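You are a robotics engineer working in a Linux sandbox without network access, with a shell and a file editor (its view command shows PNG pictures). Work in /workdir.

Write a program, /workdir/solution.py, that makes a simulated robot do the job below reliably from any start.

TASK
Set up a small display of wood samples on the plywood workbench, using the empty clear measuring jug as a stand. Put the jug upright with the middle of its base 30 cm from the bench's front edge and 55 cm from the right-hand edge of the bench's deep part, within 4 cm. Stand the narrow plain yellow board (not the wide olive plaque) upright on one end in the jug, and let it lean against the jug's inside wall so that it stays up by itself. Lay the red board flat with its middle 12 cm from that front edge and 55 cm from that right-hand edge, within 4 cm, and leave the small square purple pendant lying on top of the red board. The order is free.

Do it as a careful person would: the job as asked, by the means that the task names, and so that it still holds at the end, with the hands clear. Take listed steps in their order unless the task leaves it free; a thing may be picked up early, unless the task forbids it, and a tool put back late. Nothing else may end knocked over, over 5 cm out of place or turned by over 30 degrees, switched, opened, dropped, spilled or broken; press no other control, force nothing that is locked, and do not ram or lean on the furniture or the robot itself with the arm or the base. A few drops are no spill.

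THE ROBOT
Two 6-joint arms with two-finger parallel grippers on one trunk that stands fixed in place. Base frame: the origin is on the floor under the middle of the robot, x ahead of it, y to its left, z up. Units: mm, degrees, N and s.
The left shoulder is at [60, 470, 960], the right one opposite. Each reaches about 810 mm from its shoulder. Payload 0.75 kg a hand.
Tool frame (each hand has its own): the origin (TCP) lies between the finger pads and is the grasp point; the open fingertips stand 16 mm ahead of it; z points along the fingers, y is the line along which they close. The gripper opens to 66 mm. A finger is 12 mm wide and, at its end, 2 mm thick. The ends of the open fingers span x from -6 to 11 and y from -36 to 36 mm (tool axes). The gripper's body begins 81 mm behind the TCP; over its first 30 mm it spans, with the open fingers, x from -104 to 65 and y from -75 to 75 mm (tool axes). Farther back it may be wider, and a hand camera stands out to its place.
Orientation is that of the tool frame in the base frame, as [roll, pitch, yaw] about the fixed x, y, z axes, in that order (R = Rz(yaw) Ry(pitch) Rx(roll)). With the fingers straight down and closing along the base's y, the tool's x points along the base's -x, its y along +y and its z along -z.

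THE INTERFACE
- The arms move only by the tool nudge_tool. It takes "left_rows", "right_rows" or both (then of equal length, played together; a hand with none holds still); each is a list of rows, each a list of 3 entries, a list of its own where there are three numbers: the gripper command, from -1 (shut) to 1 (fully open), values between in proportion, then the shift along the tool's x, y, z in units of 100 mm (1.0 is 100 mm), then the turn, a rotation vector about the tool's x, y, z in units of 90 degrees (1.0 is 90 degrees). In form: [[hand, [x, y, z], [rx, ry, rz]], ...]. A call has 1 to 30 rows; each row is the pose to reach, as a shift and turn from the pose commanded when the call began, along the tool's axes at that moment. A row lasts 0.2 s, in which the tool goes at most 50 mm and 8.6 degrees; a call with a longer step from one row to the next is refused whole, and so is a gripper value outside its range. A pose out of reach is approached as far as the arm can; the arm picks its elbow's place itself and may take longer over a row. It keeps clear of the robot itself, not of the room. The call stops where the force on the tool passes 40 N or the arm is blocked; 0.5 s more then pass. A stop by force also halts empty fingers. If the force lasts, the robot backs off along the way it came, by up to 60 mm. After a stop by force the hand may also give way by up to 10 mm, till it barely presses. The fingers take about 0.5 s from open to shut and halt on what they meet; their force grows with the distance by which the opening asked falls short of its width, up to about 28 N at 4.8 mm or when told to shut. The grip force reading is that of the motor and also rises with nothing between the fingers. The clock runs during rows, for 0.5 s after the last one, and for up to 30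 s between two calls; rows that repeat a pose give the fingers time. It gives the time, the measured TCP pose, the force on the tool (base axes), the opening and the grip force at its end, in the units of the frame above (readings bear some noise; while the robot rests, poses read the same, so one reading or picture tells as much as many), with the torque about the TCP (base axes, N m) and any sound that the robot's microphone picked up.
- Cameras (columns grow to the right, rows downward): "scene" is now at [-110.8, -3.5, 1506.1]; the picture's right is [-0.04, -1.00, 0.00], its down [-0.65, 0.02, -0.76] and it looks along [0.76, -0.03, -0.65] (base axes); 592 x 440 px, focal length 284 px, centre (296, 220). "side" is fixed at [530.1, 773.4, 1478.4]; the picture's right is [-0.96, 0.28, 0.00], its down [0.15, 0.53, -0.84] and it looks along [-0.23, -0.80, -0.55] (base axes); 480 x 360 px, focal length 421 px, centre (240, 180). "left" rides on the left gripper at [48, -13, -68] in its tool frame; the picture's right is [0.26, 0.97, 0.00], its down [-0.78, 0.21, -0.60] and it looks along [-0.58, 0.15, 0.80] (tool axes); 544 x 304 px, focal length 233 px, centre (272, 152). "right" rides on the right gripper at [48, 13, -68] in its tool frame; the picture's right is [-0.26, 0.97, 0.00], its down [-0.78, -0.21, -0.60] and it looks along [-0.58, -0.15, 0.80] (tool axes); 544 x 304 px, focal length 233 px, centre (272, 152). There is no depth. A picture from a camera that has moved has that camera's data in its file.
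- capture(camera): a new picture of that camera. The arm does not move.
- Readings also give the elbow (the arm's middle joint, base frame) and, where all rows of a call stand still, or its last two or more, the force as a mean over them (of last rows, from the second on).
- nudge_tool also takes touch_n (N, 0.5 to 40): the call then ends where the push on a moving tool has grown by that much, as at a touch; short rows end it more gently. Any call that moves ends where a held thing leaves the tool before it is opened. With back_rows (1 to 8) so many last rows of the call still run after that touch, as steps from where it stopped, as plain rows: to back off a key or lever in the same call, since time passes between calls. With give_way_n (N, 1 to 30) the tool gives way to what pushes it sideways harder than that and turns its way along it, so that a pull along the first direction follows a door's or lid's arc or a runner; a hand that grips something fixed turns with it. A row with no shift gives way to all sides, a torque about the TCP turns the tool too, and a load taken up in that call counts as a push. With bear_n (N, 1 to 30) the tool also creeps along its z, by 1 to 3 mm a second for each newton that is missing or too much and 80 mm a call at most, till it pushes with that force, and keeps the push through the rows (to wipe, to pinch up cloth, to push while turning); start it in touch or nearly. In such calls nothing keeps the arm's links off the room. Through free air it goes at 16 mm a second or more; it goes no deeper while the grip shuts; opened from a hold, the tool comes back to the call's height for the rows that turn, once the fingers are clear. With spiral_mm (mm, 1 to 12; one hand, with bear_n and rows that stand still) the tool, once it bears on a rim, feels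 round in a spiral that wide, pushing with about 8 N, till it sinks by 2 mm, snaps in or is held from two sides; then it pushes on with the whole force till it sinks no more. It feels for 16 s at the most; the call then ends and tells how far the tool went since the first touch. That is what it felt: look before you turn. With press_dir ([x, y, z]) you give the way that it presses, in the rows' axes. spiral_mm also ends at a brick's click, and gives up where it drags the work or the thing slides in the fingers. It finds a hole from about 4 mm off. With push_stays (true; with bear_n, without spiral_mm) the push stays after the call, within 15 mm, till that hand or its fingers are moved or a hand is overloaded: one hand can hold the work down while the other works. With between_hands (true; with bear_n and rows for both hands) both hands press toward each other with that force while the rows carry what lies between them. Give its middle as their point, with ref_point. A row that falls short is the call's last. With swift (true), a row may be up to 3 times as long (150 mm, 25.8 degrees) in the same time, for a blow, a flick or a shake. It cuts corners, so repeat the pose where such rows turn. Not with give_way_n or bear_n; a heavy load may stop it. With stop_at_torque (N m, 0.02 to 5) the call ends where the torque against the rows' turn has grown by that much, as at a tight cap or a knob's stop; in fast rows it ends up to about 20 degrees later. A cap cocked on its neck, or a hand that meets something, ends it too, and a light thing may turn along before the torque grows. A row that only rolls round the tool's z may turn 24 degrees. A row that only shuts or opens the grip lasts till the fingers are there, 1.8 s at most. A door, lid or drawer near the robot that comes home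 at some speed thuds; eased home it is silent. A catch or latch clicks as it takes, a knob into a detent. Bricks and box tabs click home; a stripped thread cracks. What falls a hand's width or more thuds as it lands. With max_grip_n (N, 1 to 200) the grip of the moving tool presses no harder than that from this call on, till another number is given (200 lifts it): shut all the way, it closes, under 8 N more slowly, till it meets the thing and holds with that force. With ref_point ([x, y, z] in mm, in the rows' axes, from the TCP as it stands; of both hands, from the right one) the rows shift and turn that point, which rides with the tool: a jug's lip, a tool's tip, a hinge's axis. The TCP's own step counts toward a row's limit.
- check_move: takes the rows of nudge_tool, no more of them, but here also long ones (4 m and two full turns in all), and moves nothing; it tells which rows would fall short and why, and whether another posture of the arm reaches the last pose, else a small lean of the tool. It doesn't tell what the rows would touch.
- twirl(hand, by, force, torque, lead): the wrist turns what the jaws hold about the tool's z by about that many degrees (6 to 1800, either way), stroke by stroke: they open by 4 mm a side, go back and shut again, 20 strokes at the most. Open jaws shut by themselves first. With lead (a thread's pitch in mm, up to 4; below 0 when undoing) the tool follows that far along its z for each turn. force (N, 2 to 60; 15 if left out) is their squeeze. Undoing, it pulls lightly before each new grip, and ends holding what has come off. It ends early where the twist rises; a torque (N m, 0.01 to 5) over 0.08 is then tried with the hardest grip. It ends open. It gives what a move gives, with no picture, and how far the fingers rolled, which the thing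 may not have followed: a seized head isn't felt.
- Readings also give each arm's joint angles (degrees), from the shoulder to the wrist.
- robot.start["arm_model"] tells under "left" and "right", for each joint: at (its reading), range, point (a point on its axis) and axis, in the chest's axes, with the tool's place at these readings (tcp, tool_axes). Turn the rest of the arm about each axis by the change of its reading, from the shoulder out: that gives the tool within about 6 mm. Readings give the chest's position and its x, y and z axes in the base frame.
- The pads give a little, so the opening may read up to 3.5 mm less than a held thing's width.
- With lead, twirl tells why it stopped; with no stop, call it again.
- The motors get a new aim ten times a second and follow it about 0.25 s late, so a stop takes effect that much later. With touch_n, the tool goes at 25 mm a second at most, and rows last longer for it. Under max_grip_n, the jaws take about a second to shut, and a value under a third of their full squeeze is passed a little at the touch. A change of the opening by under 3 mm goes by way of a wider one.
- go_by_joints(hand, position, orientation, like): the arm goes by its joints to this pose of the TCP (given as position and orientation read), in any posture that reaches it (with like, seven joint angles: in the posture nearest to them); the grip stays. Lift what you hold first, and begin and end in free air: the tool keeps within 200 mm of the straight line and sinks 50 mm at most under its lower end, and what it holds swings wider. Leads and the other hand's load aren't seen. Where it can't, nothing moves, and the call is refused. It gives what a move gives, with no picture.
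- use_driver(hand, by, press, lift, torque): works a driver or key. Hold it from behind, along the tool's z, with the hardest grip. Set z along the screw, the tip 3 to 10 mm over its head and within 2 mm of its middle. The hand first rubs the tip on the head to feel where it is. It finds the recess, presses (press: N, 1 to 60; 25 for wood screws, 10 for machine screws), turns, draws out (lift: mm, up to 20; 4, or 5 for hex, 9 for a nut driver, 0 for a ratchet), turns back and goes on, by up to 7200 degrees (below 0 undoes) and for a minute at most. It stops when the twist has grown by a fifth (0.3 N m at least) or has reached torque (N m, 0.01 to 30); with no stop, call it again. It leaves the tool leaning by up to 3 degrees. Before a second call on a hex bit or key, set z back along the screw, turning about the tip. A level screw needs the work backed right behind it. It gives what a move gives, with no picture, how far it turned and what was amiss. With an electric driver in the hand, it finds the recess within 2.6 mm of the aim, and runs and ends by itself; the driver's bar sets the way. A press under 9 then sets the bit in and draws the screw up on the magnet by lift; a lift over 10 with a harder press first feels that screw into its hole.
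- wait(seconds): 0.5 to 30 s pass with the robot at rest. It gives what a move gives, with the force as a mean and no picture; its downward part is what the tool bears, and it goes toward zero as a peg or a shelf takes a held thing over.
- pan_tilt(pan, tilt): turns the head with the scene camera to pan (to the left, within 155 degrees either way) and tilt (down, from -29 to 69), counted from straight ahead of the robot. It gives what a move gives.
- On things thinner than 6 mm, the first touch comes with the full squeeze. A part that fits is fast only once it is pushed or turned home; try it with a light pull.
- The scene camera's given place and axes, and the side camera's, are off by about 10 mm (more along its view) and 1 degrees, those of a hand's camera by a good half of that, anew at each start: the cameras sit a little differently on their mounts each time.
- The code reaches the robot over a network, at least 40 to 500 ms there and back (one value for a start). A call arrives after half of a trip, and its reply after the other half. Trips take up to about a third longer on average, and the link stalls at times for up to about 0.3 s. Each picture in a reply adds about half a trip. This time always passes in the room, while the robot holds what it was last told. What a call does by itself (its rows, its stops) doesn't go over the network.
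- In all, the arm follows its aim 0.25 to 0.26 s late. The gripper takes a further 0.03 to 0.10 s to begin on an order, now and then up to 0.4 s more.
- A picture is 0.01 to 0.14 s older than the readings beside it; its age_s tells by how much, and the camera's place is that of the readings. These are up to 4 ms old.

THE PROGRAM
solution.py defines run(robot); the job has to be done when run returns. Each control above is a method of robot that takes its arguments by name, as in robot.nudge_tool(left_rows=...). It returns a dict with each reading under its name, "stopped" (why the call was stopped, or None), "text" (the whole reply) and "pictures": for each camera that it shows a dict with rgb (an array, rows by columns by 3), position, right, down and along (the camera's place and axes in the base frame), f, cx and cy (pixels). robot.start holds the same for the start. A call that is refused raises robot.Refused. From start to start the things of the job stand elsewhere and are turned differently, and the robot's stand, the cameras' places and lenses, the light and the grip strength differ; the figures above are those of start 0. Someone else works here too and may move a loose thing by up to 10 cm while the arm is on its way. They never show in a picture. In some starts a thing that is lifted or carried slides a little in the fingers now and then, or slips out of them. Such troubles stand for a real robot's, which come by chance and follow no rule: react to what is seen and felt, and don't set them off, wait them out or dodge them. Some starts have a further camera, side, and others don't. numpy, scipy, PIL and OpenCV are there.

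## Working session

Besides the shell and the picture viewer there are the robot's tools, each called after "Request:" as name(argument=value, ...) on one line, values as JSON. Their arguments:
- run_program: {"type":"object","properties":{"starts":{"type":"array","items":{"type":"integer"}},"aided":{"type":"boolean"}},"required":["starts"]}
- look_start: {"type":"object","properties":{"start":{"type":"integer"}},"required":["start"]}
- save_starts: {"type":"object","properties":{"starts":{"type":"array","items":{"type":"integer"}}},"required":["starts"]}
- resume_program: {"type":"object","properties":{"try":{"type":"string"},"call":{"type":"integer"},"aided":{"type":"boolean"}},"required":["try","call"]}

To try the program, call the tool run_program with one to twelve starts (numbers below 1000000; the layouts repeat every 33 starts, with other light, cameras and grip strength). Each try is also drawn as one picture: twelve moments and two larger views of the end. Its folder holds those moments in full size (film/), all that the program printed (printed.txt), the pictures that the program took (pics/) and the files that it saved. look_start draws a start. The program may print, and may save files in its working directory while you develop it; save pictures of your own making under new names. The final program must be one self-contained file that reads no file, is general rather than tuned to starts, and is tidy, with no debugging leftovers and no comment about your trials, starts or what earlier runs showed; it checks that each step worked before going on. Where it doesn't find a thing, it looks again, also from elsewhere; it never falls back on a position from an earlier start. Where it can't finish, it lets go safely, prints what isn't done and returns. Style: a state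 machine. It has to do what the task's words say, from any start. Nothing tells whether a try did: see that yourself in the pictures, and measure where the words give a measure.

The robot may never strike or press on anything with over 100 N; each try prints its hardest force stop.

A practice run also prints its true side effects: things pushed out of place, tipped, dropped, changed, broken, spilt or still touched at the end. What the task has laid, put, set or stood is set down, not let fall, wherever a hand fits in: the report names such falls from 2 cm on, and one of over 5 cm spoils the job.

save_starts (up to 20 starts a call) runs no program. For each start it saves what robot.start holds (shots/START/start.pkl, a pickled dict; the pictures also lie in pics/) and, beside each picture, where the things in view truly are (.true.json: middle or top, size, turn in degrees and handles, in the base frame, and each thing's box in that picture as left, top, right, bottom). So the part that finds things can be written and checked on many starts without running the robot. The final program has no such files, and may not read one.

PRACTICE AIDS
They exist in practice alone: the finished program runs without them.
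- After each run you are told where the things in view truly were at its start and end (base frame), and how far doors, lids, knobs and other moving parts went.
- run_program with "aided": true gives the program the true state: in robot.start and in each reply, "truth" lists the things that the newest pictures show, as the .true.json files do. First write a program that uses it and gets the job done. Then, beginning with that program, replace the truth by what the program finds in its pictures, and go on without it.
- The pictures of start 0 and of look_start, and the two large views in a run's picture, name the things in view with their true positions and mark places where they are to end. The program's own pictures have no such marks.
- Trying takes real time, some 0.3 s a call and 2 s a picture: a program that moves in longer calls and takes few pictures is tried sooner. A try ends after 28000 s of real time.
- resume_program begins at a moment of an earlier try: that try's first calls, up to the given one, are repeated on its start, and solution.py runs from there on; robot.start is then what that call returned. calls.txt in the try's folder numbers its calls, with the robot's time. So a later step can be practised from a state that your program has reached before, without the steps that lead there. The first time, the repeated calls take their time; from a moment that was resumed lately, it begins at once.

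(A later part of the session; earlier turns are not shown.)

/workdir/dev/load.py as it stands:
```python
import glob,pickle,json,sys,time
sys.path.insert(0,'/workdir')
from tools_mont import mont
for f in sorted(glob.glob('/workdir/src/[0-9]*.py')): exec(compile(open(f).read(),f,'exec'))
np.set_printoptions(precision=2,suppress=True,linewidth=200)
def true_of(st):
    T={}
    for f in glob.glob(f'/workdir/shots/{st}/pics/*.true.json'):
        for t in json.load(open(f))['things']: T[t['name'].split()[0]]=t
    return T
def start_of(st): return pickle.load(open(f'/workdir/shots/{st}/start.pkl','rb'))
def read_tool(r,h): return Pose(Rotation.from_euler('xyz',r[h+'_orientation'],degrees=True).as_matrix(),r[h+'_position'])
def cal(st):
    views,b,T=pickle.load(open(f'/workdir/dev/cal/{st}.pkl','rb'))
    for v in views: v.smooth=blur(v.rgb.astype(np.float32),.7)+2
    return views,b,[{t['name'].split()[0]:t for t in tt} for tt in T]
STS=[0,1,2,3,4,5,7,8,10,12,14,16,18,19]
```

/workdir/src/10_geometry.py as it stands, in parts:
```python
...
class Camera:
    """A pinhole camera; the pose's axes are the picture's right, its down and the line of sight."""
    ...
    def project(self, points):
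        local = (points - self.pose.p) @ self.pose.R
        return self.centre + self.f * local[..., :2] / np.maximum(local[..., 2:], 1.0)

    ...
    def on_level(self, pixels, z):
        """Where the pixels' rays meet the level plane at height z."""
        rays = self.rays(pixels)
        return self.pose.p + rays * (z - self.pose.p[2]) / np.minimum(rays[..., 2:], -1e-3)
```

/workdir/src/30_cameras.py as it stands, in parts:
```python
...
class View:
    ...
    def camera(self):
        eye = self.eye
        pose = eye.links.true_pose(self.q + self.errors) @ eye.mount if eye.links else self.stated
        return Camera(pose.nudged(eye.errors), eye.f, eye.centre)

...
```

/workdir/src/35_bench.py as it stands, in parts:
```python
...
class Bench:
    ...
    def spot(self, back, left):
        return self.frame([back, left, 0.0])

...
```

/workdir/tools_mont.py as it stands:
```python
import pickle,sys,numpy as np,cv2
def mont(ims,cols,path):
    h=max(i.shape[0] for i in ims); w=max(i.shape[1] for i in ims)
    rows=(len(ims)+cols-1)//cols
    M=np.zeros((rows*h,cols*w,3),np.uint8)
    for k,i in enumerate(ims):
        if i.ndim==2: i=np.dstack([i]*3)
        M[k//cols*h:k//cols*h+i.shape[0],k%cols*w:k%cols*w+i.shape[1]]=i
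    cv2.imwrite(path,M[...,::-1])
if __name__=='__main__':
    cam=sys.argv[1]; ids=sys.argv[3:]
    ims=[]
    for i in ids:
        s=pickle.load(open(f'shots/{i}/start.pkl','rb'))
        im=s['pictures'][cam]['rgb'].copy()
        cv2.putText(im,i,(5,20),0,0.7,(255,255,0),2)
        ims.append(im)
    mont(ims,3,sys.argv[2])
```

View /workdir/v/a.png

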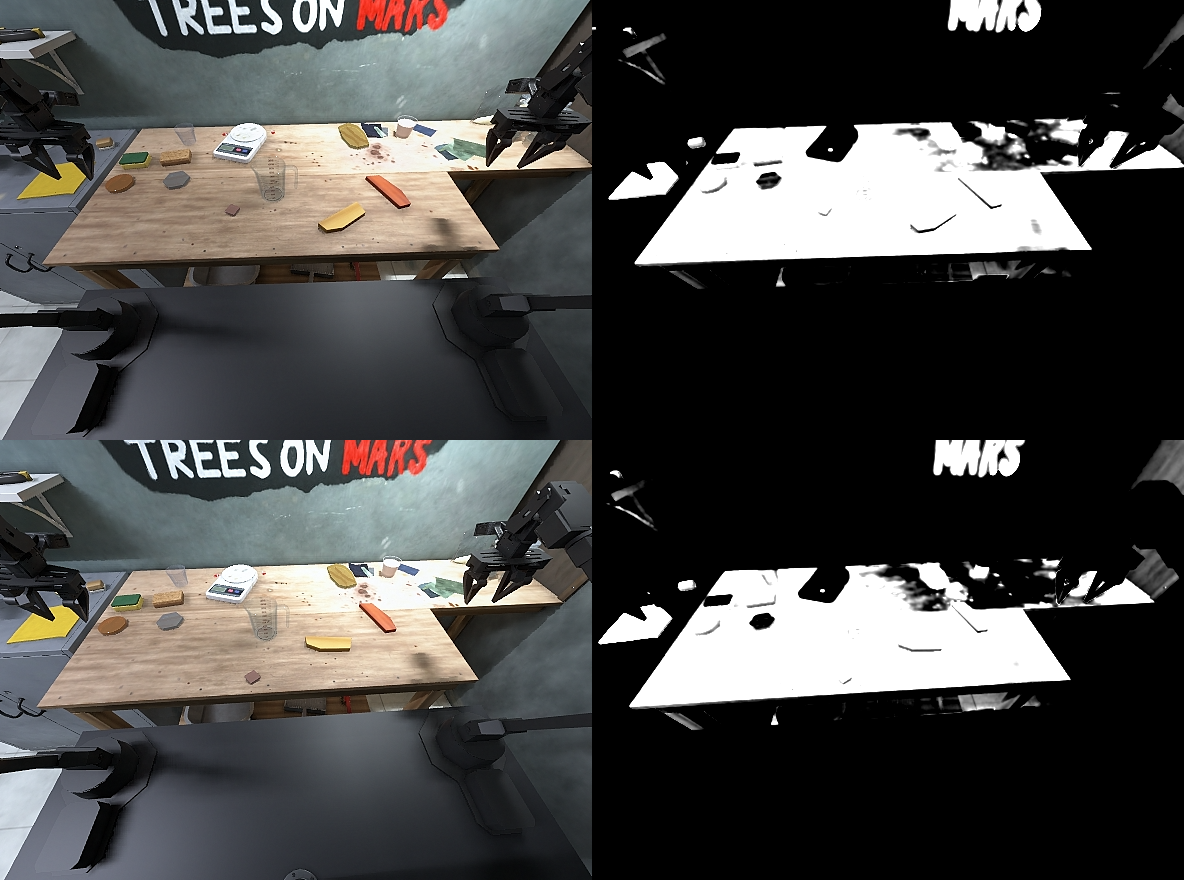

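```bash
cd /workdir; cat > dev/z.py <<'EOF'
exec(open('dev/load.py').read())
for st in STS:
    V,b,T=cal(st); v=V[0]; P=np.array([b.spot(150,150),b.spot(300,550),b.spot(150,800)]); c0=Camera(v.stated,v.eye.f,v.eye.centre)
    print(st,v.eye.errors,(c0.on_level(v.camera().project(P),b.z)-P)[:,:2].round().ravel(), V[1].eye.errors,V[9].eye.errors)
EOF
python dev/z.py
```

```text
0 [ 1.05  5.19 -2.48 -0.96  0.62  0.27] [26.  5. 29. 14. 21. 17.] [ 4.61  0.55  9.18 -0.26 -0.59  0.03] [-4.94 -0.44 -3.34 -0.04  0.26 -0.12]
1 [-6.81  0.78  9.54  0.46 -0.46 -0.49] [-11. -15.  -7. -14.  -4. -10.] [-6.83 -6.02 -8.6  -0.59 -0.68 -0.86] [ 0.17 -3.26  1.06 -0.18 -0.17 -0.04]
2 [-3.64  0.91 -8.28  0.81 -0.26 -0.71] [-19.   1. -17. -10.  -8. -13.] [ 1.22 -4.26  7.14 -0.72  0.34 -1.  ] [ 0.3   5.   -4.14  0.14 -0.1  -0.69]
3 [  3.33   7.35 -20.28  -0.14   0.39   0.57] [16. 14.  9. 10.  8.  4.] [-2.63  7.07 -6.47 -0.01  0.09 -0.55] [ 6.    1.14 -4.38 -0.23 -0.18 -0.54]
4 [-9.22  3.33 21.25 -0.97 -1.25 -0.74] [ 13. -50.  30. -32.  24. -17.] [-2.8   6.34  0.05  0.01 -0.51 -0.03] [ 3.03 -2.2  -5.16  0.44  0.4   0.15]
5 [  4.34  -2.   -25.93  -0.68  -0.21   0.01] [10. 10.  8.  0.  9. -6.] [-1.49 -0.07 -2.49 -0.06  0.34 -0.57] [-0.38  0.05  9.48  0.22  0.35 -0.27]
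7 [-5.47 -4.29 10.54  0.2   0.11  0.04] [ -9.  -5.  -9.  -2. -10.  -0.] [ 1.28 -0.49 -0.48 -0.04  0.27 -0.4 ] [ 5.83  0.99 12.04 -0.27  0.76 -0.04]
8 [ 2.46 -3.84 -7.67 -0.26  0.75 -0.69] [-5. 18.  2. 12.  6. 13.] [ 1.42  3.29 -2.78 -0.24  0.22  0.08] [-0.85 -4.84 -2.08 -0.75  0.94  0.09]
10 [ 1.26 -2.85  2.58 -0.87 -0.34 -0.02] [ 12. -11.  16.  -5.  11.  -1.] [-1.41 -1.58 -6.05 -0.14 -0.01  0.14] [ 0.18 -3.42 -5.72 -0.28 -0.31  0.23]
12 [ 6.28 -6.19  2.51 -0.8   0.21  1.11] [17.  3. 10. 11. -0. 10.] [-1.22 -1.06  5.75  0.03 -0.47  0.3 ] [ 1.7  -4.77 -0.13 -0.17 -0.62  0.06]
14 [-11.19   2.55   7.62  -0.96   1.04   1.31] [ 34. -10.  29.   6.  14.   9.] [-3.22  0.72  7.36 -0.05 -0.8   0.35] [-0.26 -2.96 -2.96 -0.18 -0.36 -0.12]
16 [ -3.38   5.12 -20.8    0.52  -0.1    0.37] [ -2.   4. -12.  -6.  -8. -15.] [-4.33 -0.38  5.55 -0.9   0.14  0.06] [-4.47  1.72  0.16 -0.42  0.01 -0.07]
18 [ 0.81 -0.63  6.29 -0.49 -0.52 -1.36] [ -5. -10.  11. -11.  15.  -2.] [-0.24  3.64 10.79 -0.05 -0.16 -0.98] [-2.25 -4.82  3.35  0.18 -0.56  0.02]
19 [ 5.29  8.95  6.74  0.74 -1.16 -0.29] [ -4. -15.  -2. -12.   1. -10.] [ 0.05  0.58 -1.27 -0.55 -0.09  0.13] [-3.08 -0.04  0.04 -0.28  0.09 -0.12]
```

```bash
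cd /workdir; cat > dev/z.py <<'EOF'
exec(open('dev/load.py').read())
ims=[]
for st,idx in ((0,(1,2,5)),(4,(1,5,13)),(14,(5,9,13)),(19,(2,5,13)),(7,(1,8,9))):
    V,b,T=cal(st); ims+=[V[i].rgb for i in idx]
mont(ims,3,'v/a.png')
EOF
python dev/z.py
```

```text
(no output)
```

View /workdir/v/a.png

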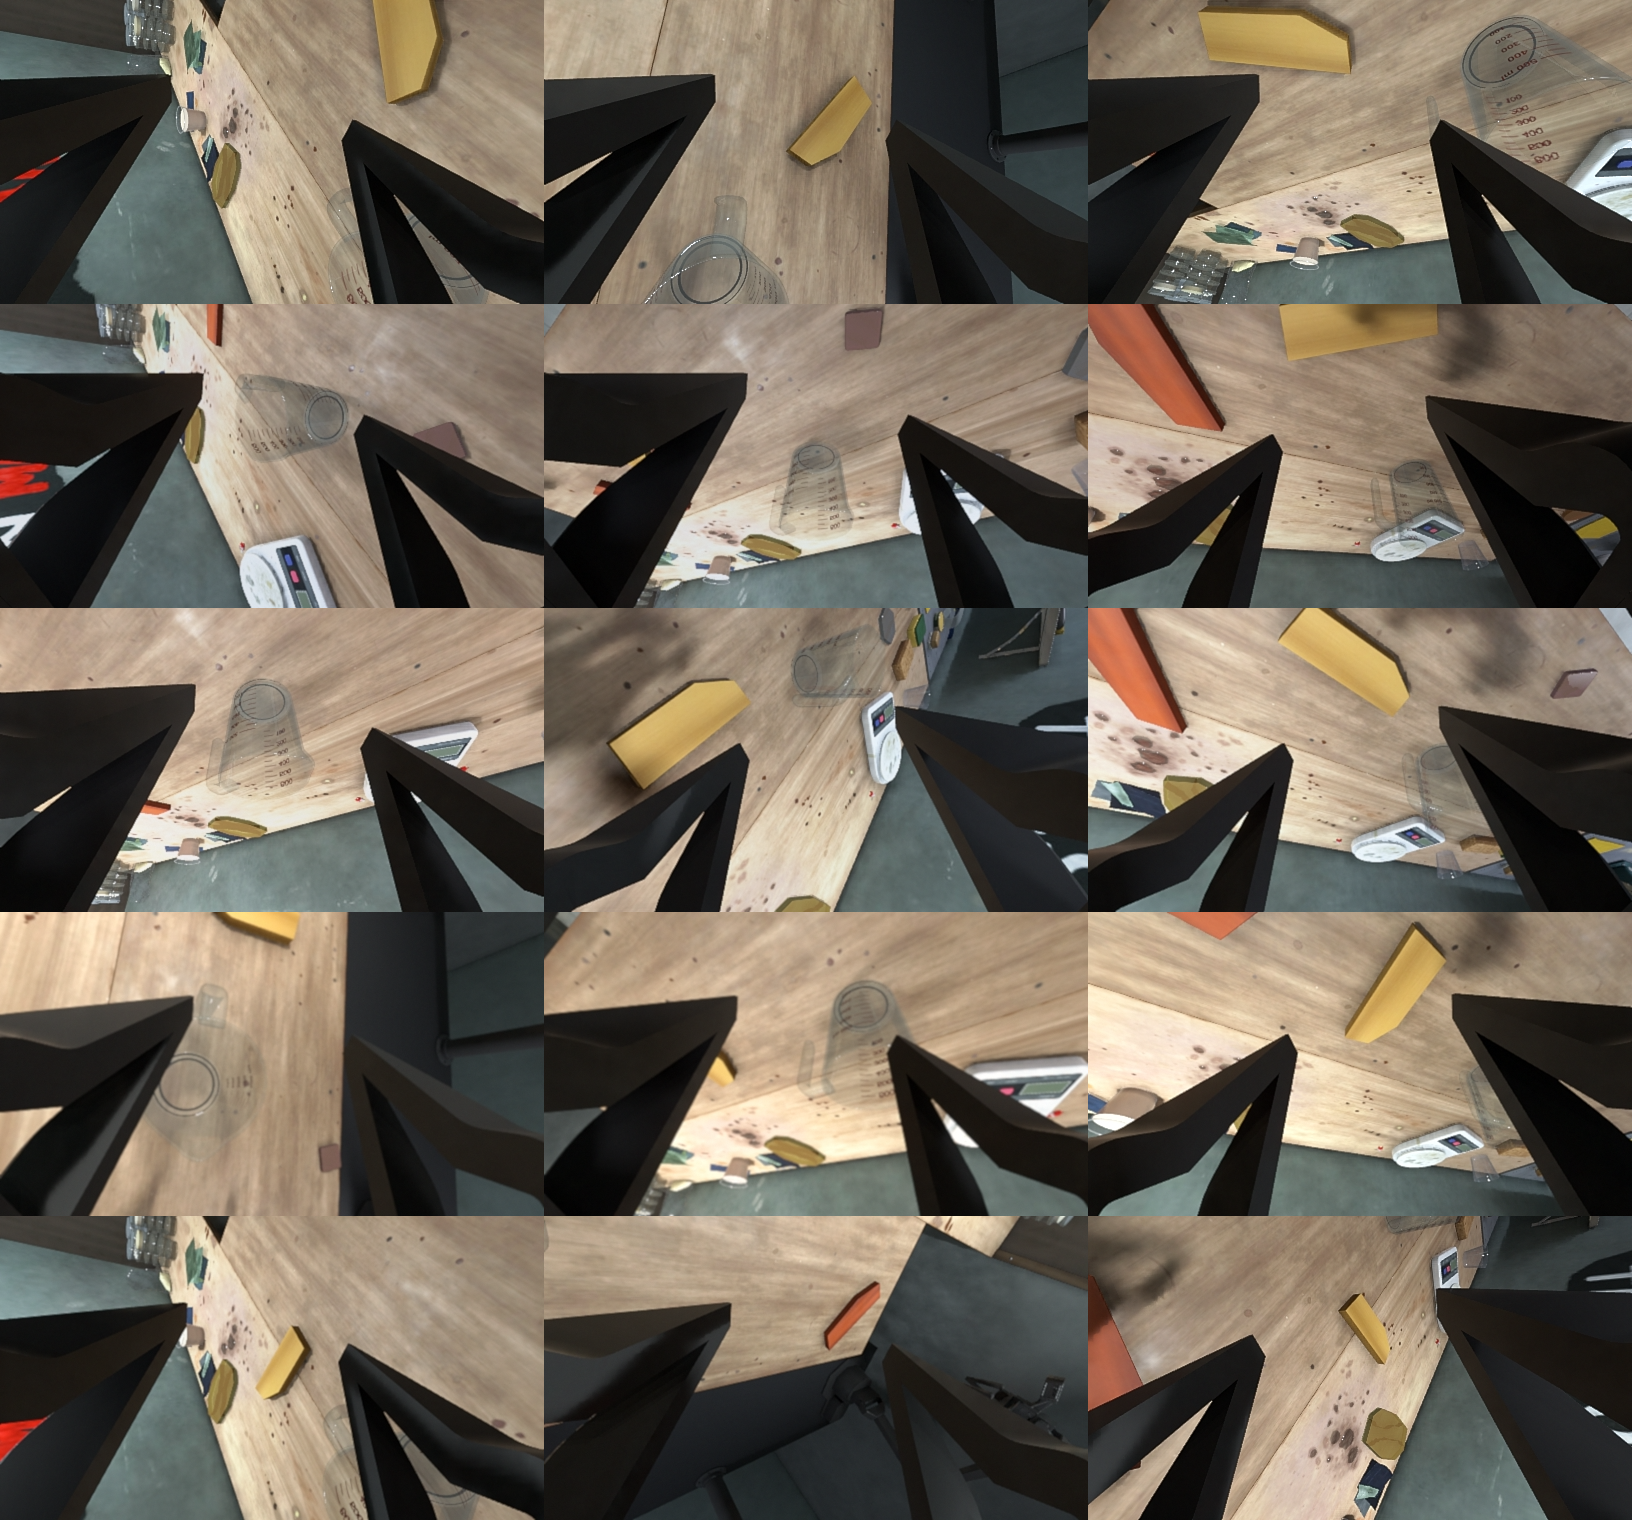

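```bash
cd /workdir; cat > dev/z.py <<'EOF'
exec(open('dev/load.py').read())
ims=[]
for st,i in ((0,0),(14,0),(19,0),(5,0),(19,2),(4,1),(14,5)):
    V,b,T=cal(st); v=V[i]; I=v.smooth; r,g,bl=np.moveaxis(I,-1,0); w=(r>100)&(r>bl*1.1)&(r<245)
    a=np.log(r/g); bb=np.log(bl/g); a-=np.median(a[w]); bb-=np.median(bb[w])
    L=[v.rgb,np.clip(128+a*900,0,255).astype(np.uint8),np.clip(128+bb*700,0,255).astype(np.uint8),np.clip(128+(a+bb)*900,0,255).astype(np.uint8)]
    if i==0:
        u=v.camera().project(b.spot(250,480)).astype(int); L=[cv2.resize(x[u[1]-60:u[1]+60,u[0]-110:u[0]+110],(440,240),interpolation=cv2.INTER_CUBIC) for x in L]
    else: L=[cv2.resize(x,(440,240),interpolation=cv2.INTER_AREA) for x in L]
    ims+=L
mont(ims,4,'v/a.png')
EOF
python dev/z.py
```

```text
(no output)
```

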